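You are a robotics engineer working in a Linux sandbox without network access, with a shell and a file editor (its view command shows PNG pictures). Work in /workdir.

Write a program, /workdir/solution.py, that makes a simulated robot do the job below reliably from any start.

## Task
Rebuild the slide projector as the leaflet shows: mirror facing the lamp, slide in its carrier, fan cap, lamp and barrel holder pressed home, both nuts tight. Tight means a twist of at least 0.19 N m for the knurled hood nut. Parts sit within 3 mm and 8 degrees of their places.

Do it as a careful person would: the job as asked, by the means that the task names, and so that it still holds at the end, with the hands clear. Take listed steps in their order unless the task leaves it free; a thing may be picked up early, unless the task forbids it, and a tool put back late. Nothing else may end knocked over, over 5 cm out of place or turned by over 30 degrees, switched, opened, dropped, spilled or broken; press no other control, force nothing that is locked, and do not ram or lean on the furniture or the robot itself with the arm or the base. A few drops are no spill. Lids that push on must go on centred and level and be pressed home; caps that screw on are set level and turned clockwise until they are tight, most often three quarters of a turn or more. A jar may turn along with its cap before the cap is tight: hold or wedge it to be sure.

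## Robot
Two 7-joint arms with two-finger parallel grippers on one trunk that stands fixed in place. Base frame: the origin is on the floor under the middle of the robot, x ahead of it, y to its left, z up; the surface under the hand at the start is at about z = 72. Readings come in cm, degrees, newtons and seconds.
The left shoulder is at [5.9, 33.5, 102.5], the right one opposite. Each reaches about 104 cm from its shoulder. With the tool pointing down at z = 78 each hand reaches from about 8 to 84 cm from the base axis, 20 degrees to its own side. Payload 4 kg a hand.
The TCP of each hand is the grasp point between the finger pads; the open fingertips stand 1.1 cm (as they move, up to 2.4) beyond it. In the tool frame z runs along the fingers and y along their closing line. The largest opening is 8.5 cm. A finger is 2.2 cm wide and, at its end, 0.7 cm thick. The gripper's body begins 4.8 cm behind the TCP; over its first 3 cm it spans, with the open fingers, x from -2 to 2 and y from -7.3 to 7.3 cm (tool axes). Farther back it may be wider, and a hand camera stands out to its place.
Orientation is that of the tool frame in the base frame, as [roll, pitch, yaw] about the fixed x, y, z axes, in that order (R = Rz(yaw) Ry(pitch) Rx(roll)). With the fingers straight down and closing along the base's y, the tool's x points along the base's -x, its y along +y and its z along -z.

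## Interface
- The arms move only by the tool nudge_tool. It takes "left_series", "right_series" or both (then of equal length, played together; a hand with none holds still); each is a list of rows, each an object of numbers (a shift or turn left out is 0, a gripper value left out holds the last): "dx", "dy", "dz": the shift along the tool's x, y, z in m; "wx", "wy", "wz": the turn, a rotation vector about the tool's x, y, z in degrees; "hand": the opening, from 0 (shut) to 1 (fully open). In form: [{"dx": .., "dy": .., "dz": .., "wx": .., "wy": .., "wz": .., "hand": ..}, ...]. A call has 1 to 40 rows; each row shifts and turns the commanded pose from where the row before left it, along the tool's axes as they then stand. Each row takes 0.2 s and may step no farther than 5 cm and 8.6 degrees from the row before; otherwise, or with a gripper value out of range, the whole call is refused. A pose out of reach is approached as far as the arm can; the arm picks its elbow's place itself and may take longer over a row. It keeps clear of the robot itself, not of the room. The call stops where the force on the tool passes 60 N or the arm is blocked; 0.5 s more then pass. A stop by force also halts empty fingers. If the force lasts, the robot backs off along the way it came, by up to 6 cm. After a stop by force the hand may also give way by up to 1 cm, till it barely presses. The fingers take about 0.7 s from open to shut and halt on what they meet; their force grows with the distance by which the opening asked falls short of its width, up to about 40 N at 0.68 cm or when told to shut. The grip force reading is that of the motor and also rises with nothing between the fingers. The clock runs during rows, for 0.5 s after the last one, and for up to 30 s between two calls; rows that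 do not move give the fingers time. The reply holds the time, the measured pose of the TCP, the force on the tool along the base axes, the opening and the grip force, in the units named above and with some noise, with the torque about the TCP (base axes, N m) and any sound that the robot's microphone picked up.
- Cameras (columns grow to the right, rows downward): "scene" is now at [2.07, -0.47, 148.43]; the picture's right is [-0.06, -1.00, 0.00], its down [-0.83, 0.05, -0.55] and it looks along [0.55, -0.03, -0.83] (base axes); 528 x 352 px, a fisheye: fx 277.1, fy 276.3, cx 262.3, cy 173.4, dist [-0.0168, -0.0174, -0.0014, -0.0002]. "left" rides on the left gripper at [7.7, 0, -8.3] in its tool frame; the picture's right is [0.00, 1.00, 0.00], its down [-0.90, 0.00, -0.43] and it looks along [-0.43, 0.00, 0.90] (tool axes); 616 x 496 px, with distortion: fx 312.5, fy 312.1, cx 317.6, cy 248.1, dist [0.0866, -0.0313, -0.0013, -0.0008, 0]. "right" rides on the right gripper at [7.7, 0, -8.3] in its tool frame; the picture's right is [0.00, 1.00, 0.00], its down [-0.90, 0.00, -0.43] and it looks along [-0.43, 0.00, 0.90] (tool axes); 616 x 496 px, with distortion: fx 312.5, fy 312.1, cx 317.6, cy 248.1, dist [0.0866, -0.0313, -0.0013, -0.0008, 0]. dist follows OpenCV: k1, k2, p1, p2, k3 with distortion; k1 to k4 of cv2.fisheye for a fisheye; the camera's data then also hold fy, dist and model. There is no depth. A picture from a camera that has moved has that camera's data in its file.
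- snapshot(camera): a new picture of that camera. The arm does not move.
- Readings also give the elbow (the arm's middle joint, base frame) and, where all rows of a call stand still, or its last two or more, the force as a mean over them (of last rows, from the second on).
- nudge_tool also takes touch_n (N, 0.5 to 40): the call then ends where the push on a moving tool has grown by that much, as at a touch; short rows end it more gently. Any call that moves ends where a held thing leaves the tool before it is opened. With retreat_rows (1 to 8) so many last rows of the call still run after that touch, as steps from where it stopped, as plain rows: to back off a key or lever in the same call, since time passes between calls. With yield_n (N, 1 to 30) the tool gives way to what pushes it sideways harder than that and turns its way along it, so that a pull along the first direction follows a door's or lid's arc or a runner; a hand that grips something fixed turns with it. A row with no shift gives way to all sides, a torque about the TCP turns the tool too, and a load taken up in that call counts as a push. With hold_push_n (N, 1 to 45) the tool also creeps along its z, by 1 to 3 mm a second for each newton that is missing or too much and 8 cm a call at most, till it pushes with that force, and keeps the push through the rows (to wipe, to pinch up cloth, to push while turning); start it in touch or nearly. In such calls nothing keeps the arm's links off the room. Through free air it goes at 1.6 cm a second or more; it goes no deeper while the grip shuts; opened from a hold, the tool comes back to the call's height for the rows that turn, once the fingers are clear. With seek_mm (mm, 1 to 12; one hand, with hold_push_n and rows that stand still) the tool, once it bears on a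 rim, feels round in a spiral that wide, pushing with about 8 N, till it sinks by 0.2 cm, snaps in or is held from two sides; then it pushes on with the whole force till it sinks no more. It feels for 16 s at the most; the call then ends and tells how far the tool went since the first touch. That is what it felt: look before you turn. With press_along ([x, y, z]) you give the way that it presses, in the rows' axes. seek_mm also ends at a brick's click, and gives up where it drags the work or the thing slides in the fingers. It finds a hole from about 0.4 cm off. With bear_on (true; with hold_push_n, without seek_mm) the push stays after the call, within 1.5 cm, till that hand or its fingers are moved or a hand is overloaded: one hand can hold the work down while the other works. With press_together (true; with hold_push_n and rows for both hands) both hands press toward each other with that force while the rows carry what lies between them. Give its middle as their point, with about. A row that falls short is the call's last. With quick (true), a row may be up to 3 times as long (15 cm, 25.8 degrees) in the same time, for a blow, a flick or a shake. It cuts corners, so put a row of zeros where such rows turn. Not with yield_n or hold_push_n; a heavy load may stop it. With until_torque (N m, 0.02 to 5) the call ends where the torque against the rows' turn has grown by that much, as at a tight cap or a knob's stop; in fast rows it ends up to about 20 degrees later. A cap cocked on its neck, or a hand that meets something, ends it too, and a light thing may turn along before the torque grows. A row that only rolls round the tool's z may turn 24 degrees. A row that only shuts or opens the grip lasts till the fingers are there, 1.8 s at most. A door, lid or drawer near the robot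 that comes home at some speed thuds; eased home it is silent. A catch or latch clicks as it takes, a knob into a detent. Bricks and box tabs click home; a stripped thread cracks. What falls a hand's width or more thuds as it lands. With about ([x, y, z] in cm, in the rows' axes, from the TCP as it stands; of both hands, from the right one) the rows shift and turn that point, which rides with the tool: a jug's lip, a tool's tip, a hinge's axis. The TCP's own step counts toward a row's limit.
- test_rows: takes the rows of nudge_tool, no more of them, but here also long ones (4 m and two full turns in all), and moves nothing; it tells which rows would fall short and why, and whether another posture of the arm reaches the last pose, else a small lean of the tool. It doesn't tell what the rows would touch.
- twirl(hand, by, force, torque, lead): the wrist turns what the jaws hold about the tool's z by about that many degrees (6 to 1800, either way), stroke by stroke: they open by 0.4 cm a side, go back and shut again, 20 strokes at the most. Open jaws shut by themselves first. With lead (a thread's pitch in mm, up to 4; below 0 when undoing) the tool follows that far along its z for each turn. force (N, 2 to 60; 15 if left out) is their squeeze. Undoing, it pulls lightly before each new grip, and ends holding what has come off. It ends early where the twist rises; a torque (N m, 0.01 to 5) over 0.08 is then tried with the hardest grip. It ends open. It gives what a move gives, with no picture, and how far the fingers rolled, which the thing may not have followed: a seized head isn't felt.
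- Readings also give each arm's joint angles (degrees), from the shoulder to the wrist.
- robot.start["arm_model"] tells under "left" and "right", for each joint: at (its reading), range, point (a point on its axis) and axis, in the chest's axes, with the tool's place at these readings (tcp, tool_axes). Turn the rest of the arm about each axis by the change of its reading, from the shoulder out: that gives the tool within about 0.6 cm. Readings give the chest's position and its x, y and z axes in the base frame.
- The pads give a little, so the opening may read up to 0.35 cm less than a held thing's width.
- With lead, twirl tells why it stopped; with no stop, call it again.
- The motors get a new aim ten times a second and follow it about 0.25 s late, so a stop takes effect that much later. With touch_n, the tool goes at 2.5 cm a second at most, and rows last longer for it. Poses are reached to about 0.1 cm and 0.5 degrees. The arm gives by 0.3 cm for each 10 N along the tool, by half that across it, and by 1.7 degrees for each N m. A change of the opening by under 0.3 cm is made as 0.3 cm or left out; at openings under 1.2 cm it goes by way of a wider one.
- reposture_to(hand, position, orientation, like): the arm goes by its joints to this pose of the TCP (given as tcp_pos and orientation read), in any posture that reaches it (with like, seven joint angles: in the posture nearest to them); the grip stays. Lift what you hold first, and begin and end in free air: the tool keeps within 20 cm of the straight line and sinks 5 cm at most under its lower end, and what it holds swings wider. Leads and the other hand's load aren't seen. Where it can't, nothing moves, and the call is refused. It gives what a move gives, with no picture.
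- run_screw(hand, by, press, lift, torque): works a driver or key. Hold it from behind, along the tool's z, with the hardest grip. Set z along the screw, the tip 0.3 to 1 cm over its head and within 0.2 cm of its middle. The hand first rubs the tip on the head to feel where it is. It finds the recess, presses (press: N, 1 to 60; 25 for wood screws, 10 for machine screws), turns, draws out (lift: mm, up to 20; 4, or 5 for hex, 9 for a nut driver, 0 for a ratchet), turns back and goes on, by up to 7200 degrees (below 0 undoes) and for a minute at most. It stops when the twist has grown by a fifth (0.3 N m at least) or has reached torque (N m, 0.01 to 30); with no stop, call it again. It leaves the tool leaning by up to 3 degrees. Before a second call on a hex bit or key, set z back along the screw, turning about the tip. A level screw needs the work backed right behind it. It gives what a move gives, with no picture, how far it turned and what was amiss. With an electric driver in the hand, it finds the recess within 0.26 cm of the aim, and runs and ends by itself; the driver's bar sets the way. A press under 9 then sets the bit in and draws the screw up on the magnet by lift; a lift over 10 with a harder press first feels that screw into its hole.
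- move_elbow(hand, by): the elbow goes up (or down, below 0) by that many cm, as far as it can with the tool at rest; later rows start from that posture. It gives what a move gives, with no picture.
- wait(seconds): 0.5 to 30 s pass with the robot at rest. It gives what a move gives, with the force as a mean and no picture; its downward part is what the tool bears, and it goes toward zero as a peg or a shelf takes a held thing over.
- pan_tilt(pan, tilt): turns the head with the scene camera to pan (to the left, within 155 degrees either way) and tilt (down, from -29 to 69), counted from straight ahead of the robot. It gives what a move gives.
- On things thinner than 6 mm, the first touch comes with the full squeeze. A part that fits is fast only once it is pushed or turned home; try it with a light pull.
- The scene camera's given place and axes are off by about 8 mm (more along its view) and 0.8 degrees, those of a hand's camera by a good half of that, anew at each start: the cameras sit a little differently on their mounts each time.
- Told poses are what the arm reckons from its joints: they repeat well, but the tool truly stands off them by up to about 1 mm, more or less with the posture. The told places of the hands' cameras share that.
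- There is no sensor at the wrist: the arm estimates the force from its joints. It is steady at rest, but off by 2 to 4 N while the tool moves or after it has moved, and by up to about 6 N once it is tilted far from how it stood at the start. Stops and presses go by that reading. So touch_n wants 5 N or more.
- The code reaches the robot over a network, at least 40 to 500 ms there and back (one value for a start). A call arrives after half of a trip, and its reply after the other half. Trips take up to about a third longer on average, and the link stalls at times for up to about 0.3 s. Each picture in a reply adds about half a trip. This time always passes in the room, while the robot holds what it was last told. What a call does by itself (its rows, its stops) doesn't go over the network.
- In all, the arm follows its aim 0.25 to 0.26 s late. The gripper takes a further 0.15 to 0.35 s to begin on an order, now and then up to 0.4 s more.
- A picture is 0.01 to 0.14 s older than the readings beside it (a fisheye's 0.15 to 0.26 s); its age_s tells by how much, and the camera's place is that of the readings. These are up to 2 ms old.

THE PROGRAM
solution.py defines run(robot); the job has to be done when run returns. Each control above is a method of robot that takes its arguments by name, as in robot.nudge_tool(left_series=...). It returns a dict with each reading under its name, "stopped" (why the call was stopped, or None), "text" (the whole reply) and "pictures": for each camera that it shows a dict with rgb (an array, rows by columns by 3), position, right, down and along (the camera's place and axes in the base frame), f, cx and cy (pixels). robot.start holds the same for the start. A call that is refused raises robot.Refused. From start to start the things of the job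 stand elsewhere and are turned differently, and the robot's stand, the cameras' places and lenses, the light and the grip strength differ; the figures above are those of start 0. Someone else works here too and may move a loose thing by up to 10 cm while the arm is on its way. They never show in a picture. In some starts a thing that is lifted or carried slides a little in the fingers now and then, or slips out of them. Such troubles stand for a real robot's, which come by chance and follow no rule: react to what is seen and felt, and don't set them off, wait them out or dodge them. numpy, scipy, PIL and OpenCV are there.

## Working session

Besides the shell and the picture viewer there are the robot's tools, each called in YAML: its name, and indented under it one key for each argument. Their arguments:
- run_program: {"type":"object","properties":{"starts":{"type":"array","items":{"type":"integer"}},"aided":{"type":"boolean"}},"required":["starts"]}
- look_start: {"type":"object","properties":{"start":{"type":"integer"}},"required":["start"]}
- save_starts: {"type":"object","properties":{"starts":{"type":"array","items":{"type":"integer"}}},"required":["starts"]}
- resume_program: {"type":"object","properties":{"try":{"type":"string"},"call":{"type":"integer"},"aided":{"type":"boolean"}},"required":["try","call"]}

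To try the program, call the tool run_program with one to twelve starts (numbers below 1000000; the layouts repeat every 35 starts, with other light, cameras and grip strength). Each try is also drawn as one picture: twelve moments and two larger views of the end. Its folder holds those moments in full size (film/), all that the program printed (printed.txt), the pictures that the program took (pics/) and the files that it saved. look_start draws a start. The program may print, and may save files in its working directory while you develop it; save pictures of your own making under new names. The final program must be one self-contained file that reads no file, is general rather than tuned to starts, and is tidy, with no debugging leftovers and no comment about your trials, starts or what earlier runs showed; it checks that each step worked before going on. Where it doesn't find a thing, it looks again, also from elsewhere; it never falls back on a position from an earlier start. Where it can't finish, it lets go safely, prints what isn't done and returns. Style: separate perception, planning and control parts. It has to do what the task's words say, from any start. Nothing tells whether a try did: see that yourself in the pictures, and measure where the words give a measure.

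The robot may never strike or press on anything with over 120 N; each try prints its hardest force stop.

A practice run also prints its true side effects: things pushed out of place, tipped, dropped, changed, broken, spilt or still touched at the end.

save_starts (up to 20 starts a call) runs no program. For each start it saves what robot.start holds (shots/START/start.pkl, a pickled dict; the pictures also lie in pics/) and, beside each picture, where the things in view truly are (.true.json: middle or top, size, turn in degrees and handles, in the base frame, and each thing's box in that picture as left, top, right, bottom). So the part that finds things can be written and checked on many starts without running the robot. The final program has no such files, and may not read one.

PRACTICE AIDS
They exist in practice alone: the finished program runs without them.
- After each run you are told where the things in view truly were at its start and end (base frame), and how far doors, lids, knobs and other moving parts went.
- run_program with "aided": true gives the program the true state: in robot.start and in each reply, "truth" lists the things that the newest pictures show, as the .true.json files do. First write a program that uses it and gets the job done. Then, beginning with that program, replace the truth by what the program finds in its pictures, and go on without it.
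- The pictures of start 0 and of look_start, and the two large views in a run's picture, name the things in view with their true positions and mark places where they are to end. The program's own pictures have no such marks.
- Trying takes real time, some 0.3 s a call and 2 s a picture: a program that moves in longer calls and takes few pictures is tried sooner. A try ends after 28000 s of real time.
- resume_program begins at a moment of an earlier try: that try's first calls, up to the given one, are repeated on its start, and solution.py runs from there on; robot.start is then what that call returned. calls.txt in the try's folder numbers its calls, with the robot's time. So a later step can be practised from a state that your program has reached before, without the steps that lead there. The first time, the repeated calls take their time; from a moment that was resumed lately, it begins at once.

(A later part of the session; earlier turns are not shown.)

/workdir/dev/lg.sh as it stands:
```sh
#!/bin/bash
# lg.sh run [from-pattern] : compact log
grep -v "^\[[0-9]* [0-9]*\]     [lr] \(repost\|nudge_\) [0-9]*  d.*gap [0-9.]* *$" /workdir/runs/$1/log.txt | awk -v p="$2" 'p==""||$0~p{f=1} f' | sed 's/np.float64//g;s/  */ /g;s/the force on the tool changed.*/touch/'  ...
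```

```bash
cd /workdir; dev/lg.sh 020_start0 "" 260 | grep -v "nudge_.*touch_n.*gap [0-9.]* *$" | grep -v "^\[[0-9 ]*\] \(-\|TEXT\|near\|==\)" | sed 's/ miss \[[^]]*\]//'
```

```text
[413 920] refine [410, 413] sup 0.40 seen 460 col 0.46 m 0.34 [ 0.02 -0.03 -0.05 -4.03 -1.63 0.15]
[413 920] located hood nut [ 59.39 -25.39 72.98 0. 0. 0.26] off goal 35.45 0.1 true-fit [ 0.01 -0.01 -0.01]
[413 920] plan True ('right', (0.9), (2.4), 'lean 0 cam -0.0 hd 30', 'lean 0 cam -0.0 hd 60')
[416 926] refine [416] sup 0.78 seen 241 col 0.42 m 0.57 [-0. -0.02 -0.01 0.07 -0.01 0.01]
[423 935] hand v423 sup 0.71 seen 275 col 0.35 m 0.50 [-0.01 -0.01 0.02 -0.14 1.91 -0.12] true-fit [ 0.09 -0.02 0.04]
[427 940] hand v427 sup 0.78 seen 264 col 0.44 m 0.60 [ 0.03 0. -0.02 -0.09 0.43 -0.34] true-fit [ 0.03 -0.02 0.07]
[427 940] base sup 0.61 seen 214 col 0.00 m 0.24 [ 0.02 -0.05 0.01 -0. -0. -0.01]
[430 943] hand v430 sup 0.79 seen 264 col 0.43 m 0.60 [ 0.01 0. -0.01 -0.12 0.2 -0.33] true-fit [-0.02 -0. -0.04]
[430 943] base sup 0.59 seen 419 col 0.00 m 0.26 [-0. -0.02 0.02 -0. -0. -0.06]
[432 946] r nudge_ 8 {'touch_n': 7} d [ 0.03 0.02 -0.57] F [ 1. -0.7 0.9] gap 2.41 touch
[433 1010] r twirl 0 {'by': 1080, 'force': 15, 'torque': 0.28, 'lead': 1.0} d [-0.06 0.16 -0.32] miss None F [ 1. -1.3 -0.3] gap 3.56 fingers rolled=910.0 strokes=6
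[434 1069] r twirl 0 {'by': 1080, 'force': 15, 'torque': 0.28, 'lead': 1.0} d [ 0.08 -0.03 -0.24] miss None F [-0.2 -1.2 -1. ] gap 3.56 fingers rolled=720.0 strokes=5
[435 1145] r twirl 0 {'by': 1080, 'force': 15, 'torque': 0.28, 'lead': 1.0} d [-0.07 0.03 -0.21] miss None F [ 1.5 0. -0.3] gap 3.56 the twist at the wrist rose to the torque asked for fingers rolled=732.0 strokes=7
[436 1153] r twirl 0 {'by': 60, 'force': 15, 'torque': 0.45, 'lead': 1.0} d [-0.01 -0.02 -0.01] miss None F [ 0. -1.3 -1.4] gap 3.63 fingers rolled=60.0 strokes=1
[436 1153] part in base frame [ -11.1 -3.43 11.02 3.52 -1.82 -119.1 ]
[445 1170] refine [442, 445] sup 0.79 seen 463 col 0.15 m 0.46 [-0.01 0.07 -0.16 5.26 1.55 -0.5 ]
[445 1170] located hood nut [ 51.09 7.72 82.84 0. -0. 150.31] off goal 0.15 0.1 [-0.02 0.15 0.01] true-fit [ 0.01 -0.02 0.03]
[454 1186] refine [449, 454] sup 0.79 seen 1356 col 0.31 m 0.61 [ 0.01 -0.03 -0.08 -0.98 0.17 -0.05]
[454 1186] located slide carrier [68.84 -4.35 72.04 -0. 0. 7.55] off goal 15.79 82.4 true-fit [-0.04 -0.05 0.03]
[454 1186] plan True ('right', (5.7), (6.36), 'lean 0 cam -0.0 hd 8', 'lean 0 cam -0.0 hd 90')
[458 1197] refine [458] sup 0.83 seen 751 col 0.42 m 0.70 [-0.08 -0.03 0.04 -0.14 0.49 0.19]
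[465 1207] hand v465 sup 0.76 seen 1145 col 0.39 m 0.65 [-0.02 -0.01 0.09 -0.09 -0.5 0.09] true-fit [ 0.07 -0.04 0.11]
[470 1215] hand v470 sup 0.79 seen 1130 col 0.39 m 0.67 [-0.01 -0. -0.02 0.13 -0.2 0.05] true-fit [0.05 0.1 0.08]
[470 1215] base sup 0.71 seen 704 col 0.00 m 0.33 [ 0.02 0.13 0.01 -0.01 0. 0.16]
[473 1220] hand v473 sup 0.62 seen 1129 col -0.34 m 0.10 [-0.02 0. 0.02 -0.06 -0.2 -0.02] true-fit [-0.03 0.07 0.05]
[473 1220] base sup 0.74 seen 1344 col 0.00 m 0.36 [-0.01 0.01 0.03 -0.02 0. 0.12]
[475 1224] part in base frame [ 6.81 0.04 2.96 -0.09 -0.1 -0.2 ]
[484 1239] refine [481, 484] sup 0.76 seen 950 col 0.25 m 0.53 [ 0. 0.13 0.12 1.08 -0.13 0.08]
[484 1239] located slide carrier [ 54.58 -10.01 75.13 0. 0. -89.93] off goal 0.11 0.2 [0.04 0.09 0.05] true-fit [ 0.02 0.01 -0.05]
[491 1258] refine [488, 491] sup 0.79 seen 958 col 0.15 m 0.49 [ 0.03 -0.03 0.05 -0.08 -0.09 -0.11]
[491 1258] located slide [ 42.91 25.8 75.77 -0. -0. -106.69] off goal 37.83 16.9 true-fit [-0.01 0. -0.07]
[491 1258] plan True ('left', (2.4), (5.0), 'lean 0 cam +0.0 hd -107', 'lean 0 cam +0.0 hd -90')
[494 1267] refine [494] sup 0.88 seen 434 col 0.39 m 0.69 [-0.02 -0.02 0.03 -0.18 0.01 0.08]
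[501 1276] hand v501 sup 0.81 seen 607 col 0.71 m 0.81 [-0.01 -0.02 0.05 0.22 -0.06 0.25] true-fit [-0.02 0.06 -0.04]
[506 1284] hand v506 sup 0.82 seen 607 col 0.20 m 0.52 [-0.03 0. 0.04 0.06 -0.06 -0.1 ] true-fit [-0. -0.03 -0.03]
[506 1284] base sup 0.68 seen 1300 col 0.00 m 0.33 [ 0.01 0.03 -0.04 0. 0. 0.02]
[509 1287] hand v509 sup 0.80 seen 605 col 0.26 m 0.55 [0. 0. 0.01 0.04 0.31 0.06] true-fit [-0.02 -0.05 -0. ]
[509 1287] base sup 0.68 seen 2863 col 0.00 m 0.33 [ 0. -0. 0. -0. 0.01 0.01]
[511 1293] part in base frame [ 6.84 0.02 6.48 0.1 0.02 -0.22]
[520 1315] refine [517, 520] sup 0.80 seen 761 col 0.14 m 0.48 [-0.06 -0.01 0.1 -0.2 0.98 -0.04]
[520 1315] located slide [ 54.51 -10.13 78.59 -0. 0. -90.04] off goal 0.18 0.3 [-0.04 -0.05 0.17] true-fit [-0.01 0.03 -0.09]
[529 1326] refine [524, 529] sup 0.73 seen 1021 col 0.32 m 0.57 [ 0.03 -0.04 0.03 -0.98 -0.25 -0.41]
[529 1326] located lens barrel [ 70.3 -9.98 74.05 101.42 32.3 -109.9 ] off goal 14.29 54.2 true-fit [-0.04 -0.03 -0.1 ]
[529 1326] plan True ('right', (2.0), (3.95), 'lean 5 cam -0.1 hd 36', 'lean 0 cam -0.0 hd 90')
[534 1335] refine [534] sup 0.69 seen 637 col 0.16 m 0.42 [-0.01 -0.04 0.02 0.83 -1.1 0.05]
[541 1344] hand v541 sup 0.71 seen 799 col 0.15 m 0.43 [ 0.04 -0. -0.17 2.26 1.89 -0.14] true-fit [ 0.04 0.03 -0.1 ]
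[546 1351] hand v546 sup 0.67 seen 814 col 0.23 m 0.45 [ 0. 0. 0.01 -0.43 -0.08 0.16] true-fit [-0.03 0. -0. ]
[546 1351] base sup 0.70 seen 1061 col 0.00 m 0.33 [-0. -0. -0.04 0. -0. -0.18]
[549 1354] hand v549 sup 0.61 seen 814 col 0.03 m 0.30 [ 0.02 -0. -0.02 0.2 0.14 -0.02] true-fit [-0. -0.07 -0.1 ]
[549 1354] base sup 0.72 seen 2034 col 0.00 m 0.35 [-0.01 -0. 0.01 -0. 0. 0.07]
[551 1358] r nudge_ 9 {'touch_n': 7} d [-0.02 0.02 -1.75] F [-1.5 -2.3 0.7] gap 3.96 touch
[551 1358] part in base frame [ 8.58 -0.03 6.65 -0.21 90.15 -0.17]
[560 1370] refine [557, 560] sup 0.67 seen 1022 col 0.28 m 0.49 [ 0.06 0.02 -0.1 -0.53 1.84 0.17]
[560 1370] located lens barrel [ 54.56 -11.86 78.31 64.54 67.28 -72.87] off goal 0.09 4.8 [ 0.04 0.05 -0.2 ] true-fit [ 0.03 -0.09 -0.07]
[566 1379] refine [563, 566] sup 0.46 seen 1530 col 0.32 m 0.36 [0.01 0.02 0.09 3.9 1.67 0.68]
[566 1379] located barrel holder [ 55.03 -39.84 73.37 16.71 90.41 -2.82] off goal 26.29 119.1 true-fit [ 0.04 -0.03 -0.02]
[566 1379] plan False ('right', (4.4), (6.36), 'lean 9 cam -0.0 hd -12', 'lean 0 cam +0.0 hd 180')
[571 1388] refine [571] sup 0.89 seen 868 col 0.44 m 0.78 [ 0.01 -0. -0.04 0.03 -0.31 -0.09]
[578 1400] hand v578 sup 0.75 seen 1126 col 0.49 m 0.71 [-0.15 -0.01 0. 0.33 -0.81 0.31] true-fit [ 0.08 -0.07 -0.04]
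[583 1410] hand v583 sup 0.77 seen 1114 col 0.33 m 0.61 [-0. -0.01 0.04 -0.09 1.31 -0.03] true-fit [-0.11 0.02 0.03]
[585 1414] part in base frame [ -3.36 -14.39 0.74 69.14 -69.05 69.2 ]
[596 1431] refine [591, 596] sup 0.77 seen 1532 col 0.48 m 0.72 [ 0.01 -0.04 -0.03 -0.57 0.06 0.13]
[596 1431] located barrel holder [ 40.11 -0.01 72.69 0.12 -90. 0.12] off goal 22.35 120.0 true-fit [-0.04 0.01 0.01]
[596 1431] plan True ('right', (7.8), (6.36), 'lean 30 cam +0.5 hd 0', 'lean 60 cam -0.9 hd -90')
[599 1439] refine [599] sup 0.87 seen 782 col 0.52 m 0.82 [-0.01 0.06 0.06 0.64 -0.47 -0.03]
[606 1449] hand v606 sup 0.81 seen 1017 col 0.23 m 0.55 [-0.01 0.01 -0.01 0.29 0.28 0.19] true-fit [-0.02 -0.02 -0.02]
[611 1460] hand v611 sup 0.77 seen 1015 col 0.40 m 0.65 [ 0.01 -0.01 -0. -0.43 -0.46 -0.15] true-fit [-0.06 0.02 -0. ]
[611 1460] base sup 0.69 seen 499 col 0.00 m 0.31 [ 0.04 0.08 0.01 0. -0. -0.03]
[614 1463] hand v614 sup 0.62 seen 1019 col 0.20 m 0.41 [ 0.01 -0.01 -0.01 -0.42 -0.21 -0.27] true-fit [-0.03 0.03 0.02]
[614 1463] base sup 0.58 seen 1437 col 0.00 m 0.28 [-0.02 -0.11 0.04 -0. -0.01 -0.07]
[616 1467] r nudge_ 9 {'touch_n': 7} d [ 0.01 0.09 -1.23] F [-1.4 -0.5 0.1] gap 6.4 touch
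[616 1467] part in base frame [ 11.15 0.04 5.55 -0.15 -0.08 -179.49]
[617 1470] r nudge_ 12 {'hold_push_n': 25} d [ 0.03 -0.05 -0.57] miss None F [-3.2 -5.1 25. ] gap 6.4 right_mean force=[-4.4, -3.82, 20.43] heard=snap
[618 1471] part in base frame [ 11.16 0.08 4.99 -1.24 0.24 -179.53]
[626 1486] r nudge_ 6 {'touch_n': 7} d [-0.04 -0.11 -1.14] F [-0.3 -1.1 0.6] gap 0.0 touch
[627 1489] r nudge_ 12 {'hold_push_n': 33} d [ 0. 0.04 -0.01] miss None F [-9.5 -5.4 31.9] gap 0.0 right_mean force=[-8.64, -4.89, 28.8]
[628 1490] top over base 9.33
[635 1500] refine [632, 635] sup 0.84 seen 955 col 0.51 m 0.80 [ 0.01 0.09 -0.04 0.45 0.26 0.23]
[635 1500] located barrel holder [ 54.54 -14.44 77. 0. 0. -89.76] off goal 0.08 0.3 [ 0.01 0.08 -0.04] true-fit [ 0.06 -0.06 0.03]
[636 1505] END real 374
```

View /workdir/runs/020_start0/film.png

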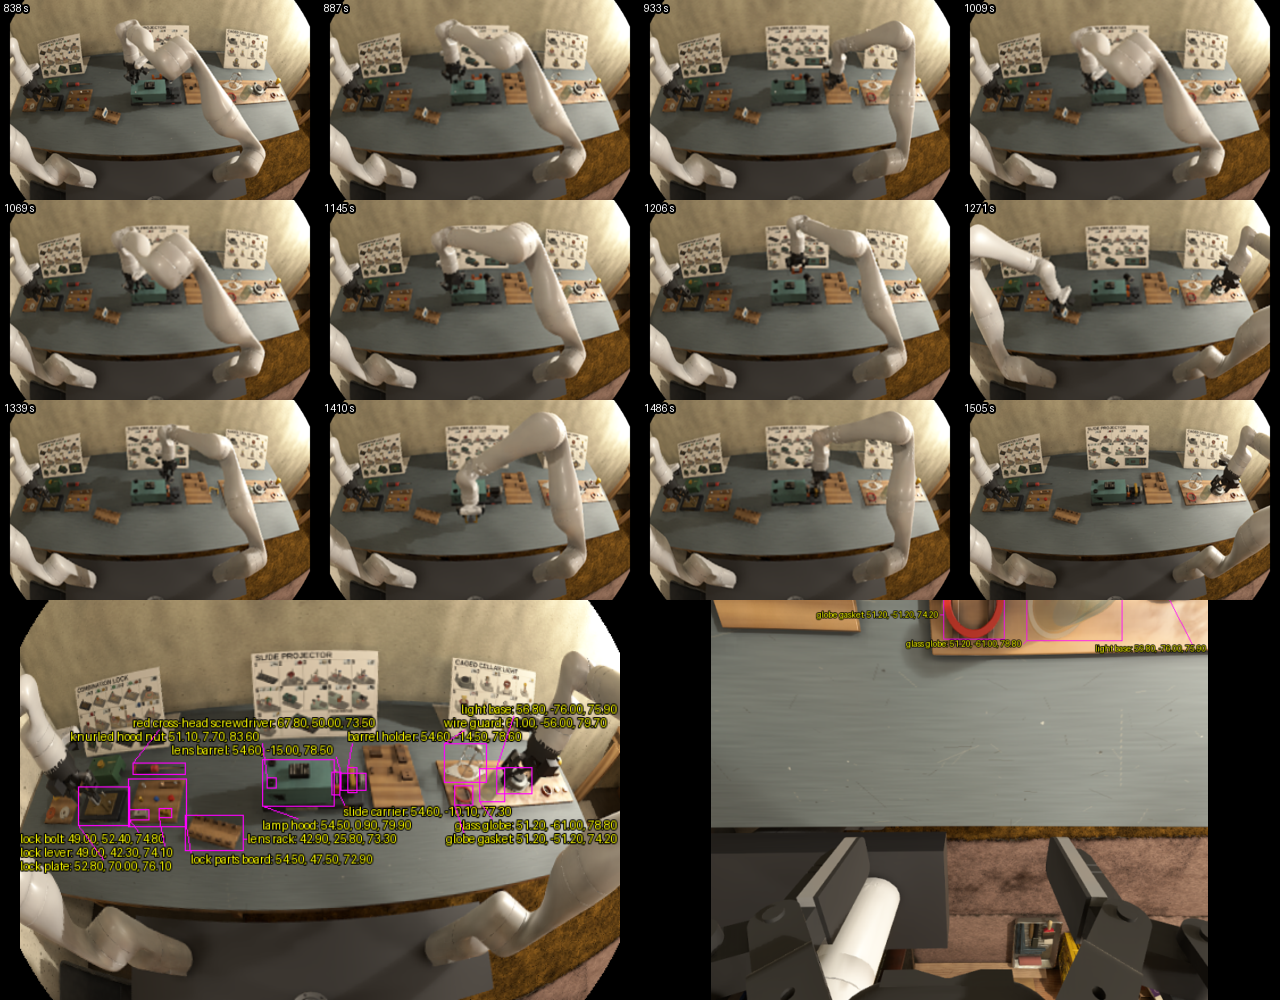

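```bash
cd /workdir
cat > dev/st.sh <<'E'
#!/bin/bash
# st.sh prefix : setbacks and end of each run
for d in /workdir/runs/$1*; do echo "## $(basename $d) $(tail -n1 $d/log.txt | cut -c1-80)"; awk '/\] == /{s=$0;sub(/.*== /,"",s);sub(/ real.*/,"",s)} /SETBACK|Error|seek_mm/{l=$0; if(l~/seek_mm/) l=$1 " " $2 " seek"; print "   " s ": " substr(l,1,110)}' $d/log.txt | head -${2:-12}; done
E
chmod +x dev/st.sh; (while true; do free -m | awk '/Mem/{print strftime("%T"),$3}'; sleep 30; done > /tmp/mem.txt &)
```

```text
(no output)
```

run_program:
  starts: [1,2,3,4,5,6,8,9]
  aided: true

```text
start 1: the program ran to its end; ended at 427 s after 163 calls; force stops 0; side effects: none; picture: runs/021_start1/film.png
truly, at the start (base frame, cm): lamp mirror middle [58.0, 37.0, 75.7], turned -116.0 degrees; brass-framed lens middle [54.0, 28.7, 75.7], turned -116.0 degrees; green heat filter middle [59.4, 39.8, 75.7], turned -116.0 degrees; steel-framed lens middle [55.3, 31.5, 75.7], turned -116.0 degrees; fan wheel middle [73.9, 12.1, 73.2], turned -134.0 degrees; slide carrier middle [48.4, -24.0, 74.3], turned 99.0 degrees; colour slide middle [56.7, 34.3, 75.7], turned -116.0 degrees; lens barrel middle [66.3, -17.3, 75.2], turned -35.0 degrees; lamp hood middle [79.3, 35.0, 76.9], turned 109.0 degrees; fan cap middle [43.1, 17.4, 72.6], turned 21.0 degrees; projector lamp middle [81.1, -27.3, 73.2], turned 95.0 degrees; barrel holder middle [67.8, -6.7, 72.7], turned -4.0 degrees; knurled hood nut middle [79.6, -32.4, 72.7], turned -105.0 degrees; knurled hood nut middle [34.2, -8.7, 72.7], turned -31.0 degrees; lens rack middle [56.7, 34.3, 73.3], turned -116.0 degrees; projector base middle [59.3, 6.7, 77.9], turned -90.0 degrees
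truly, at the end (base frame, cm): lamp mirror middle [58.0, 37.0, 75.7], turned -116.0 degrees; brass-framed lens middle [54.0, 28.7, 75.7], turned -116.0 degrees; green heat filter middle [59.4, 39.8, 75.7], turned -116.0 degrees; steel-framed lens middle [55.3, 31.5, 75.7], turned -116.0 degrees; fan wheel middle [59.5, 16.8, 77.4], turned -135.0 degrees; slide carrier middle [48.4, -24.0, 74.3], turned 99.0 degrees; colour slide middle [56.7, 34.3, 75.7], turned -116.0 degrees; lens barrel middle [66.3, -17.3, 75.2], turned -35.0 degrees; lamp hood middle [79.3, 35.0, 76.9], turned 109.0 degrees; fan cap middle [59.5, 16.8, 79.3], turned 30.0 degrees; projector lamp middle [81.1, -27.3, 73.2], turned 95.0 degrees; barrel holder middle [67.8, -6.7, 72.7], turned -4.0 degrees; knurled hood nut middle [34.2, -8.7, 72.7], turned -31.0 degrees; glass globe middle [56.2, -51.0, 78.8], turned -90.0 degrees; lock lever middle [54.0, 52.3, 74.1], turned -90.0 degrees; lock bolt middle [54.0, 62.4, 74.8], turned -90.0 degrees
lamp: there is no way to take hold of the lamp
lamp: there is no way to take hold of the lamp
lamp: there is no way to take hold of the lamp
lamp: there is no way to take hold of the lamp
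Not done: lamp

start 2: the program ran to its end; ended at 479 s after 204 calls; force stops 0; side effects: none; picture: runs/021_start2/film.png
truly, at the start (base frame, cm): lamp mirror middle [50.9, 23.2, 75.7], turned -85.0 degrees; brass-framed lens middle [51.6, 13.9, 75.7], turned -85.0 degrees; green heat filter middle [50.6, 26.3, 75.7], turned -85.0 degrees; steel-framed lens middle [51.4, 17.0, 75.7], turned -85.0 degrees; fan wheel middle [46.1, -42.3, 73.2], turned 136.0 degrees; slide carrier middle [40.1, -36.2, 74.3], turned -90.0 degrees; colour slide middle [51.1, 20.1, 75.7], turned -85.0 degrees; lens barrel middle [75.8, -30.8, 75.6], turned -96.0 degrees; lamp hood middle [75.6, 19.9, 76.9], turned 62.0 degrees; fan cap middle [43.0, -26.6, 72.6], turned 106.0 degrees; projector lamp middle [69.9, -14.9, 73.2], turned -171.0 degrees; barrel holder middle [69.6, -44.4, 73.5], turned -65.0 degrees; knurled hood nut middle [77.5, -18.8, 72.7], turned -16.0 degrees; knurled hood nut middle [59.6, -33.2, 73.7], turned -152.0 degrees; lens rack middle [51.1, 20.1, 73.3], turned -85.0 degrees; lock lever middle [54.0, 37.3, 74.1], turned -90.0 degrees
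truly, at the end (base frame, cm): lamp mirror middle [50.9, 23.2, 75.7], turned -85.0 degrees; brass-framed lens middle [51.6, 13.9, 75.7], turned -85.0 degrees; green heat filter middle [50.6, 26.3, 75.7], turned -85.0 degrees; steel-framed lens middle [51.4, 17.0, 75.7], turned -85.0 degrees; fan wheel middle [59.5, 1.8, 77.4], turned 144.0 degrees; slide carrier middle [40.1, -36.2, 74.3], turned -90.0 degrees; colour slide middle [51.1, 20.1, 75.7], turned -85.0 degrees; lens barrel middle [75.8, -30.8, 75.6], turned -96.0 degrees; lamp hood middle [75.6, 19.9, 76.9], turned 62.0 degrees; fan cap middle [59.5, 1.8, 79.3], turned 91.0 degrees; projector lamp middle [59.4, -3.6, 77.4], turned 167.0 degrees; barrel holder middle [69.6, -44.4, 73.5], turned -65.0 degrees; knurled hood nut middle [77.5, -18.8, 72.7], turned -16.0 degrees; knurled hood nut middle [59.6, -33.2, 73.7], turned -152.0 degrees; lock bolt middle [54.0, 47.4, 74.8], turned -90.0 degrees; glass globe middle [56.2, -66.0, 78.8], turned -90.0 degrees
lamp: the lamp does not go in
lamp: there is no way to take hold of the lamp
lamp: there is no way to take hold of the lamp
lamp: there is no way to take hold of the lamp
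Not done: lamp

start 3: the program ran to its end; ended at 255 s after 128 calls; force stops 0; side effects: none; picture: runs/021_start3/film.png
truly, at the start (base frame, cm): lamp mirror middle [53.1, 40.3, 75.7], turned -106.0 degrees; brass-framed lens middle [50.5, 31.4, 75.7], turned -106.0 degrees; green heat filter middle [54.0, 43.3, 75.7], turned -106.0 degrees; steel-framed lens middle [51.4, 34.4, 75.7], turned -106.0 degrees; fan wheel middle [41.3, -16.9, 73.2], turned 102.0 degrees; slide carrier middle [41.4, 4.3, 74.3], turned 158.0 degrees; colour slide middle [52.2, 37.3, 75.7], turned -106.0 degrees; lens barrel middle [57.0, -20.9, 75.2], turned -152.0 degrees; lamp hood middle [73.3, 17.7, 76.9], turned 98.0 degrees; fan cap middle [69.0, 3.3, 72.6], turned -88.0 degrees; projector lamp middle [66.1, -21.9, 74.2], turned -108.0 degrees; barrel holder middle [75.7, 2.2, 72.7], turned 97.0 degrees; knurled hood nut middle [82.2, -28.0, 72.7], turned -95.0 degrees; knurled hood nut middle [76.1, -6.4, 72.7], turned 164.0 degrees; lens rack middle [52.2, 37.3, 73.3], turned -106.0 degrees; projector base middle [59.3, 6.8, 77.9], turned -90.0 degrees
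truly, at the end (base frame, cm): lamp mirror middle [53.1, 40.3, 75.7], turned -106.0 degrees; brass-framed lens middle [50.5, 31.4, 75.7], turned -106.0 degrees; green heat filter middle [54.0, 43.3, 75.7], turned -106.0 degrees; steel-framed lens middle [51.4, 34.4, 75.7], turned -106.0 degrees; fan wheel middle [59.5, 16.8, 77.4], turned 180.0 degrees; slide carrier middle [41.4, 4.3, 74.3], turned 158.0 degrees; colour slide middle [52.2, 37.3, 75.7], turned -106.0 degrees; lens barrel middle [57.0, -20.9, 75.2], turned -152.0 degrees; lamp hood middle [73.3, 17.7, 76.9], turned 98.0 degrees; fan cap middle [72.1, -3.3, 72.6], turned -88.0 degrees; projector lamp middle [66.1, -21.9, 74.2], turned -108.0 degrees; barrel holder middle [75.7, 2.2, 72.7], turned 97.0 degrees; knurled hood nut middle [76.1, -6.4, 72.7], turned 164.0 degrees; glass globe middle [56.2, -51.0, 78.8], turned -90.0 degrees; lock lever middle [54.0, 52.4, 74.1], turned -90.0 degrees; lock bolt middle [54.0, 62.4, 74.8], turned -90.0 degrees
fan cap: the fan cap is not in the fingers
fan cap: there is no way to take hold of the fan cap
fan cap: there is no way to take hold of the fan cap
fan cap: there is no way to take hold of the fan cap
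Not done: fan cap

start 4: the program ran to its end; ended at 241 s after 113 calls; force stops 0; side effects: none; picture: runs/021_start4/film.png
truly, at the start (base frame, cm): lamp mirror middle [51.2, 38.2, 75.7], turned -120.0 degrees; brass-framed lens middle [46.5, 30.2, 75.7], turned -120.0 degrees; green heat filter middle [52.8, 40.9, 75.7], turned -120.0 degrees; steel-framed lens middle [48.1, 32.8, 75.7], turned -120.0 degrees; fan wheel middle [66.1, -31.0, 73.2], turned 24.0 degrees; slide carrier middle [59.6, -31.2, 74.3], turned 152.0 degrees; colour slide middle [49.7, 35.5, 75.7], turned -120.0 degrees; lens barrel middle [74.4, 6.9, 74.2], turned -50.0 degrees; lamp hood middle [74.3, 30.3, 76.9], turned 106.0 degrees; fan cap middle [78.8, -4.9, 72.6], turned -159.0 degrees; projector lamp middle [69.5, -4.5, 73.2], turned 85.0 degrees; barrel holder middle [77.8, -17.5, 73.7], turned 27.0 degrees; knurled hood nut middle [56.1, -25.1, 73.7], turned 97.0 degrees; knurled hood nut middle [58.0, -12.6, 73.7], turned -86.0 degrees; lens rack middle [49.7, 35.5, 73.3], turned -120.0 degrees; lock lever middle [54.0, 52.3, 74.1], turned -90.0 degrees
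truly, at the end (base frame, cm): lamp mirror middle [51.2, 38.2, 75.7], turned -120.0 degrees; brass-framed lens middle [46.5, 30.2, 75.7], turned -120.0 degrees; green heat filter middle [52.8, 40.9, 75.7], turned -120.0 degrees; steel-framed lens middle [48.1, 32.8, 75.7], turned -120.0 degrees; fan wheel middle [59.5, 16.8, 77.4], turned -45.0 degrees; slide carrier middle [59.6, -31.2, 74.3], turned 152.0 degrees; colour slide middle [49.7, 35.5, 75.7], turned -120.0 degrees; lens barrel middle [74.4, 6.9, 74.2], turned -50.0 degrees; lamp hood middle [74.3, 30.3, 76.9], turned 106.0 degrees; fan cap middle [78.8, -4.9, 72.6], turned -159.0 degrees; projector lamp middle [69.5, -4.5, 73.2], turned 85.0 degrees; barrel holder middle [77.8, -17.5, 73.7], turned 27.0 degrees; knurled hood nut middle [56.1, -25.1, 73.7], turned 97.0 degrees; knurled hood nut middle [58.0, -12.6, 73.7], turned -86.0 degrees; glass globe middle [56.2, -51.0, 78.8], turned -90.0 degrees; lock lever middle [54.0, 52.3, 74.1], turned -90.0 degrees
fan cap: there is no way to take hold of the fan cap
fan cap: there is no way to take hold of the fan cap
fan cap: there is no way to take hold of the fan cap
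fan cap: there is no way to take hold of the fan cap
Not done: fan cap

start 5: the program ran to its end; ended at 343 s after 160 calls; force stops 0; side effects: none; picture: runs/021_start5/film.png
truly, at the start (base frame, cm): lamp mirror middle [53.8, 29.7, 75.7], turned -105.0 degrees; brass-framed lens middle [51.4, 20.8, 75.7], turned -105.0 degrees; green heat filter middle [54.7, 32.7, 75.7], turned -105.0 degrees; steel-framed lens middle [52.2, 23.8, 75.7], turned -105.0 degrees; fan wheel middle [60.3, -41.4, 73.2], turned 175.0 degrees; slide carrier middle [41.8, -29.0, 74.3], turned 72.0 degrees; colour slide middle [53.0, 26.8, 75.7], turned -105.0 degrees; lens barrel middle [43.6, -7.5, 74.2], turned -175.0 degrees; lamp hood middle [67.3, 25.3, 76.9], turned -91.0 degrees; fan cap middle [54.5, -23.9, 73.6], turned -111.0 degrees; projector lamp middle [47.0, -41.1, 73.2], turned 73.0 degrees; barrel holder middle [72.5, -14.2, 72.7], turned 156.0 degrees; knurled hood nut middle [66.6, -1.1, 72.7], turned 111.0 degrees; knurled hood nut middle [43.5, -21.4, 72.7], turned -24.0 degrees; post cap middle [54.5, 41.5, 73.6], turned -90.0 degrees; lock cover screw middle [60.2, 41.0, 73.8], turned -90.0 degrees
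truly, at the end (base frame, cm): lamp mirror middle [53.8, 29.7, 75.7], turned -105.0 degrees; brass-framed lens middle [51.4, 20.8, 75.7], turned -105.0 degrees; green heat filter middle [54.7, 32.7, 75.7], turned -105.0 degrees; steel-framed lens middle [52.2, 23.8, 75.7], turned -105.0 degrees; fan wheel middle [54.5, 6.8, 77.4], turned -180.0 degrees; slide carrier middle [41.8, -29.0, 74.3], turned 72.0 degrees; colour slide middle [53.0, 26.8, 75.7], turned -105.0 degrees; lens barrel middle [43.7, -7.5, 74.2], turned -175.0 degrees; lamp hood middle [67.3, 25.3, 76.9], turned -91.0 degrees; fan cap middle [54.5, -23.9, 73.6], turned -111.0 degrees; projector lamp middle [47.0, -41.1, 73.2], turned 73.0 degrees; barrel holder middle [72.5, -14.2, 72.7], turned 156.0 degrees; knurled hood nut middle [43.5, -21.4, 72.7], turned -24.0 degrees; glass globe middle [51.2, -61.0, 78.8], turned -90.0 degrees; lock bolt middle [49.0, 52.4, 74.8], turned -90.0 degrees; globe gasket middle [51.2, -51.2, 74.2], turned -90.0 degrees
fan cap: the fingers met something above the fan cap
fan cap: the fingers met something above the fan cap
fan cap: the fingers met something above the fan cap
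fan cap: the fingers met something above the fan cap
Not done: fan cap

start 6: the program ran to its end; ended at 688 s after 445 calls; force stops 0; side effects: none; picture: runs/021_start6/film.png
truly, at the start (base frame, cm): lamp mirror middle [56.4, 20.4, 75.7], turned -83.0 degrees; brass-framed lens middle [57.5, 11.2, 75.7], turned -83.0 degrees; green heat filter middle [56.0, 23.5, 75.7], turned -83.0 degrees; steel-framed lens middle [57.1, 14.3, 75.7], turned -83.0 degrees; fan wheel middle [76.2, -18.4, 73.2], turned -82.0 degrees; slide carrier middle [53.9, -0.7, 74.3], turned 151.0 degrees; colour slide middle [56.8, 17.4, 75.7], turned -83.0 degrees; lens barrel middle [78.2, -5.9, 74.2], turned -39.0 degrees; lamp hood middle [92.5, 20.8, 76.9], turned -15.0 degrees; fan cap middle [50.9, -33.3, 72.6], turned 163.0 degrees; projector lamp middle [54.8, -40.0, 73.2], turned 150.0 degrees; barrel holder middle [69.8, -47.3, 72.7], turned -110.0 degrees; knurled hood nut middle [72.3, -41.6, 73.7], turned -69.0 degrees; lens rack middle [56.8, 17.4, 73.3], turned -83.0 degrees; projector base middle [64.3, -8.2, 77.9], turned -90.0 degrees; projector parts board middle [71.7, -34.1, 73.4], turned -89.0 degrees
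truly, at the end (base frame, cm): lamp mirror middle [56.4, 20.4, 75.7], turned -83.0 degrees; brass-framed lens middle [57.5, 11.2, 75.7], turned -83.0 degrees; green heat filter middle [56.0, 23.5, 75.7], turned -83.0 degrees; steel-framed lens middle [57.1, 14.3, 75.7], turned -83.0 degrees; fan wheel middle [64.5, 1.8, 77.4], turned -90.0 degrees; slide carrier middle [53.9, -0.7, 74.3], turned 151.0 degrees; colour slide middle [56.8, 17.4, 75.7], turned -83.0 degrees; lens barrel middle [78.2, -5.9, 74.2], turned -39.0 degrees; lamp hood middle [92.5, 20.8, 76.9], turned -15.0 degrees; fan cap middle [64.5, 1.8, 79.3], turned 164.0 degrees; projector lamp middle [64.6, -4.8, 78.6], turned -90.0 degrees; barrel holder middle [69.8, -47.3, 72.7], turned -110.0 degrees; lock bolt middle [59.0, 47.4, 74.8], turned -90.0 degrees; glass globe middle [61.2, -66.0, 78.8], turned -90.0 degrees; globe gasket middle [61.2, -56.2, 74.2], turned -90.0 degrees; lock lever middle [59.0, 37.4, 74.1], turned -90.0 degrees
mirror: the mirror is not to be found
mirror: the mirror is not to be found
mirror: the mirror is not to be found
mirror: the mirror is not to be found
Not done: mirror

start 8: the program ran to its end; ended at 1678 s after 735 calls; force stops 0; side effects: none; picture: runs/021_start8/film.png
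truly, at the start (base frame, cm): lamp mirror middle [51.0, 27.4, 75.7], turned -75.0 degrees; brass-framed lens middle [53.4, 18.4, 75.7], turned -75.0 degrees; green heat filter middle [50.2, 30.4, 75.7], turned -75.0 degrees; steel-framed lens middle [52.6, 21.4, 75.7], turned -75.0 degrees; fan wheel middle [40.6, -6.3, 73.2], turned -153.0 degrees; slide carrier middle [39.9, -43.8, 74.3], turned 126.0 degrees; colour slide middle [51.8, 24.4, 75.7], turned -75.0 degrees; lens barrel middle [44.9, -19.6, 74.2], turned -126.0 degrees; lamp hood middle [68.0, 15.7, 76.9], turned 99.0 degrees; fan cap middle [36.3, -26.5, 72.6], turned 165.0 degrees; projector lamp middle [68.9, -5.3, 73.2], turned -168.0 degrees; barrel holder middle [50.4, -37.4, 73.4], turned -121.0 degrees; knurled hood nut middle [53.7, -23.9, 73.7], turned -124.0 degrees; knurled hood nut middle [73.5, -14.6, 72.7], turned -66.0 degrees; lens rack middle [51.8, 24.4, 73.3], turned -75.0 degrees; projector base middle [54.3, -3.3, 77.9], turned -90.0 degrees
truly, at the end (base frame, cm): slide carrier middle [54.5, -10.1, 77.3], turned 90.0 degrees; colour slide middle [54.5, -10.1, 78.5], turned -90.0 degrees; lens barrel middle [54.4, -14.9, 78.5], turned -90.0 degrees; lamp hood middle [54.6, 1.0, 79.9], turned -90.0 degrees; barrel holder middle [54.5, -14.4, 78.6], turned 90.0 degrees; knurled hood nut middle [51.2, 7.8, 83.6], turned -130.0 degrees; knurled hood nut middle [58.0, 7.8, 83.6], turned -90.0 degrees; glass globe middle [51.2, -61.0, 78.8], turned -90.0 degrees; lock bolt middle [49.0, 52.4, 74.8], turned -90.0 degrees; globe gasket middle [51.2, -51.2, 74.2], turned -90.0 degrees; lock lever middle [49.0, 42.3, 74.1], turned -90.0 degrees; lock parts board middle [54.5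, 47.5, 72.9], turned -90.0 degrees; wire guard middle [61.0, -56.0, 79.7], turned -90.0 degrees; lock plate middle [52.8, 70.0, 76.1], turned -90.0 degrees; lens rack middle [51.8, 24.4, 73.3], turned -75.0 degrees; light base middle [56.8, -76.0, 75.9], turned -90.0 degrees
lamp: the lamp does not go in
barrel holder: the right arm stopped on its way
Not done: barrel holder

start 9: the program ran to its end; ended at 147 s after 75 calls; force stops 0; side effects: none; picture: runs/021_start9/film.png
truly, at the start (base frame, cm): lamp mirror middle [48.7, 31.7, 75.7], turned -112.0 degrees; brass-framed lens middle [45.2, 23.1, 75.7], turned -112.0 degrees; green heat filter middle [49.8, 34.6, 75.7], turned -112.0 degrees; steel-framed lens middle [46.4, 25.9, 75.7], turned -112.0 degrees; fan wheel middle [39.0, -28.3, 73.2], turned 140.0 degrees; slide carrier middle [80.0, -38.3, 74.3], turned 98.0 degrees; colour slide middle [47.5, 28.8, 75.7], turned -112.0 degrees; lens barrel middle [50.5, -23.1, 74.2], turned -120.0 degrees; lamp hood middle [71.9, 31.0, 76.9], turned -92.0 degrees; fan cap middle [56.2, -36.1, 72.6], turned 108.0 degrees; projector lamp middle [78.9, -4.8, 73.2], turned 40.0 degrees; barrel holder middle [83.2, -31.2, 72.7], turned 105.0 degrees; knurled hood nut middle [48.3, -7.2, 72.7], turned -167.0 degrees; knurled hood nut middle [72.2, -2.7, 72.7], turned -125.0 degrees; projector parts board middle [66.0, -24.2, 73.4], turned -90.0 degrees; projector base middle [59.3, 1.8, 77.9], turned -90.0 degrees
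truly, at the end (base frame, cm): lamp mirror middle [48.7, 31.7, 75.7], turned -112.0 degrees; brass-framed lens middle [45.2, 23.1, 75.7], turned -112.0 degrees; green heat filter middle [49.8, 34.6, 75.7], turned -112.0 degrees; steel-framed lens middle [46.4, 25.9, 75.7], turned -112.0 degrees; fan wheel middle [39.0, -28.3, 73.2], turned 140.0 degrees; slide carrier middle [80.0, -38.3, 74.3], turned 98.0 degrees; colour slide middle [47.5, 28.8, 75.7], turned -112.0 degrees; lens barrel middle [50.5, -23.1, 74.2], turned -120.0 degrees; lamp hood middle [71.9, 31.0, 76.9], turned -92.0 degrees; fan cap middle [56.2, -36.1, 72.6], turned 108.0 degrees; projector lamp middle [78.9, -4.8, 73.2], turned 40.0 degrees; barrel holder middle [83.2, -31.2, 72.7], turned 105.0 degrees; knurled hood nut middle [48.3, -7.2, 72.7], turned -167.0 degrees; knurled hood nut middle [72.2, -2.7, 72.7], turned -125.0 degrees; glass globe middle [56.2, -56.0, 78.8], turned -90.0 degrees; lock lever middle [54.0, 47.4, 74.1], turned -90.0 degrees
fan wheel: there is no way to take hold of the fan wheel
fan wheel: there is no way to take hold of the fan wheel
fan wheel: there is no way to take hold of the fan wheel
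fan wheel: there is no way to take hold of the fan wheel
Not done: fan wheel
```

```bash
cd /workdir; sort -k2 -n /tmp/mem.txt | tail -1; dev/st.sh 021 3; for s in 1 4 9; do echo "### $s"; grep -n "search\|located\|near\|plan" runs/021_start$s/log.txt | cut -c1-170 | sed 's/  */ /g' | awk 'NR<=1||/cap|lamp|wheel|plan|leaf/' | head -9; done
```

```text
01:48:11 1637
## 021_start1 [163 426] END real 414
   lamp: [140 272] !! SETBACK there is no way to take hold of the lamp
   lamp: [147 311] !! SETBACK there is no way to take hold of the lamp
   lamp: [154 351] !! SETBACK there is no way to take hold of the lamp
## 021_start2 [204 478] END real 704
   lamp: [154 290] seek
   lamp: [164 316] seek
   lamp: [174 342] seek
## 021_start3 [128 255] END real 173
   fan cap: [95 198] !! SETBACK the fan cap is not in the fingers
   fan cap: [110 219] !! SETBACK there is no way to take hold of the fan cap
   fan cap: [119 233] !! SETBACK there is no way to take hold of the fan cap
## 021_start4 [113 241] END real 166
   fan cap: [90 199] !! SETBACK there is no way to take hold of the fan cap
   fan cap: [97 211] !! SETBACK there is no way to take hold of the fan cap
   fan cap: [104 222] !! SETBACK there is no way to take hold of the fan cap
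## 021_start5 [160 343] END real 206
   fan cap: [112 237] !! SETBACK the fingers met something above the fan cap
   fan cap: [127 268] !! SETBACK the fingers met something above the fan cap
   fan cap: [141 297] !! SETBACK the fingers met something above the fan cap
## 021_start6 [445 688] END real 397
   mirror: [228 398] !! SETBACK the mirror is not to be found
   mirror: [304 499] !! SETBACK the mirror is not to be found
   mirror: [374 596] !! SETBACK the mirror is not to be found
## 021_start8 [734 1678] END real 979
   lamp: [154 293] seek
   lamp: [164 319] seek
   lamp: [174 345] seek
## 021_start9 [75 147] END real 112
   fan wheel: [52 118] !! SETBACK there is no way to take hold of the fan wheel
   fan wheel: [59 126] !! SETBACK there is no way to take hold of the fan wheel
   fan wheel: [66 134] !! SETBACK there is no way to take hold of the fan wheel
### 1
11:[26 46] search projector base sup 0.67 seen 6525 col 0.47 m 0.64 [ 59.45 6.82 72.01 -0. 0.19 -89.94]
28:[45 96] search fan wheel sup 0.66 seen 1499 col 0.46 m 0.62 [73.87 12.14 72.01 0.83 -0.76 1.15]
31:[45 96] search lamp sup 0.69 seen 450 col 0.63 m 0.67 [ 81.21 -29.59 73.18 -74.28 67.52 72.82]
33:[45 96] search fan cap sup 0.65 seen 277 col 0.84 m 0.59 [43.05 17.39 71.94 1.09 2.96 0.18]
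41:[51 118] located fan wheel [73.85 12.14 71.96 0. 0. 1.2 ] off goal 15.71 0.0 true-fit [ 0.05 -0.04 0.05]
42:[51 118] plan True ('left', np.float64(1.1), np.float64(1.6), 'lean 0 cam -0.0 hd 1', 'lean 0 cam -0.0 hd 0')
71:[79 166] located fan wheel [ 59.46 16.8 76.14 0. -0. -179.88] off goal 0.01 0.1 [ 0. 0. -0.01] true-fit [0.04 0. 0.07]
80:[86 176] search fan cap sup 0.68 seen 427 col 0.62 m 0.66 [ 50.65 16.36 73.08 -179.62 1.75 -0.75]
87:[94 190] located fan cap [50.63 16.36 72.01 0. 0. -0.34] off goal 11.05 0.1 true-fit [ 0.07 -0.06 0.01]
### 4
11:[26 49] search projector base sup 0.59 seen 7441 col 0.64 m 0.64 [ 59.53 6.87 72.14 0.29 0.03 -90.03]
29:[45 97] search fan wheel sup 0.76 seen 1209 col 0.46 m 0.70 [ 66.16 -30.94 71.87 0.71 -0.53 23.52]
32:[45 97] search lamp sup 0.72 seen 606 col 0.60 m 0.72 [ 69.37 -6.7 73.3 -66.36 71.93 66.57]
34:[45 97] search fan cap sup 0.73 seen 262 col 0.82 m 0.65 [78.91 -4.9 72.08 1.18 -4.75 0.39]
44:[53 130] located fan wheel [ 66.14 -30.98 72.01 0. 0. 23.45] off goal 48.40 0.0 true-fit [-0.04 -0.02 -0. ]
45:[53 130] plan True ('right', np.float64(3.9), np.float64(1.6), 'lean 15 cam -0.3 hd -22', 'lean 15 cam -0.3 hd -90')
77:[84 192] located fan wheel [59.5 16.74 76.23 -0. 0. 90.42] off goal 0.11 0.0 [-0.05 -0.1 0.01] true-fit [ 0. 0.06 -0.02]
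83:[90 199] located fan cap [ 78.8 -4.95 73.11 180. -0.04 0. ] off goal 29.86 180.0 true-fit [-0. 0.05 0.08]
84:[90 199] plan True None
### 9
11:[26 43] search projector base sup 0.59 seen 8740 col 0.62 m 0.64 [ 59.51 1.83 72.06 -0.14 0.02 -89.98]
28:[45 89] search fan wheel sup 0.77 seen 432 col 0.46 m 0.65 [ 39.06 -28.27 72.32 178.31 -0.16 3.52]
31:[45 89] search lamp sup 0.72 seen 646 col 0.68 m 0.73 [ 77.24 -6.25 73.17 -31.35 87.19 31.07]
33:[45 89] search fan cap sup 0.79 seen 251 col 0.65 m 0.70 [ 56.24 -36.15 73.28 179.68 -0.01 0.13]
42:[52 118] located fan wheel [ 39.01 -28.3 72.24 179.96 3.76 -0. ] off goal 45.52 180.0 true-fit [-0.01 0. 2.15]
43:[52 118] plan True None
52:[59 126] located fan wheel [ 39.03 -28.3 72.27 -179. -18.92 -0. ] off goal 45.51 180.0 true-fit [-0.03 -0. 2.12]
53:[59 126] plan True None
62:[66 134] located fan wheel [ 39. -28.3 72.26 178.85 20.33 0. ] off goal 45.52 180.0 true-fit [-0. -0. 2.13]
```

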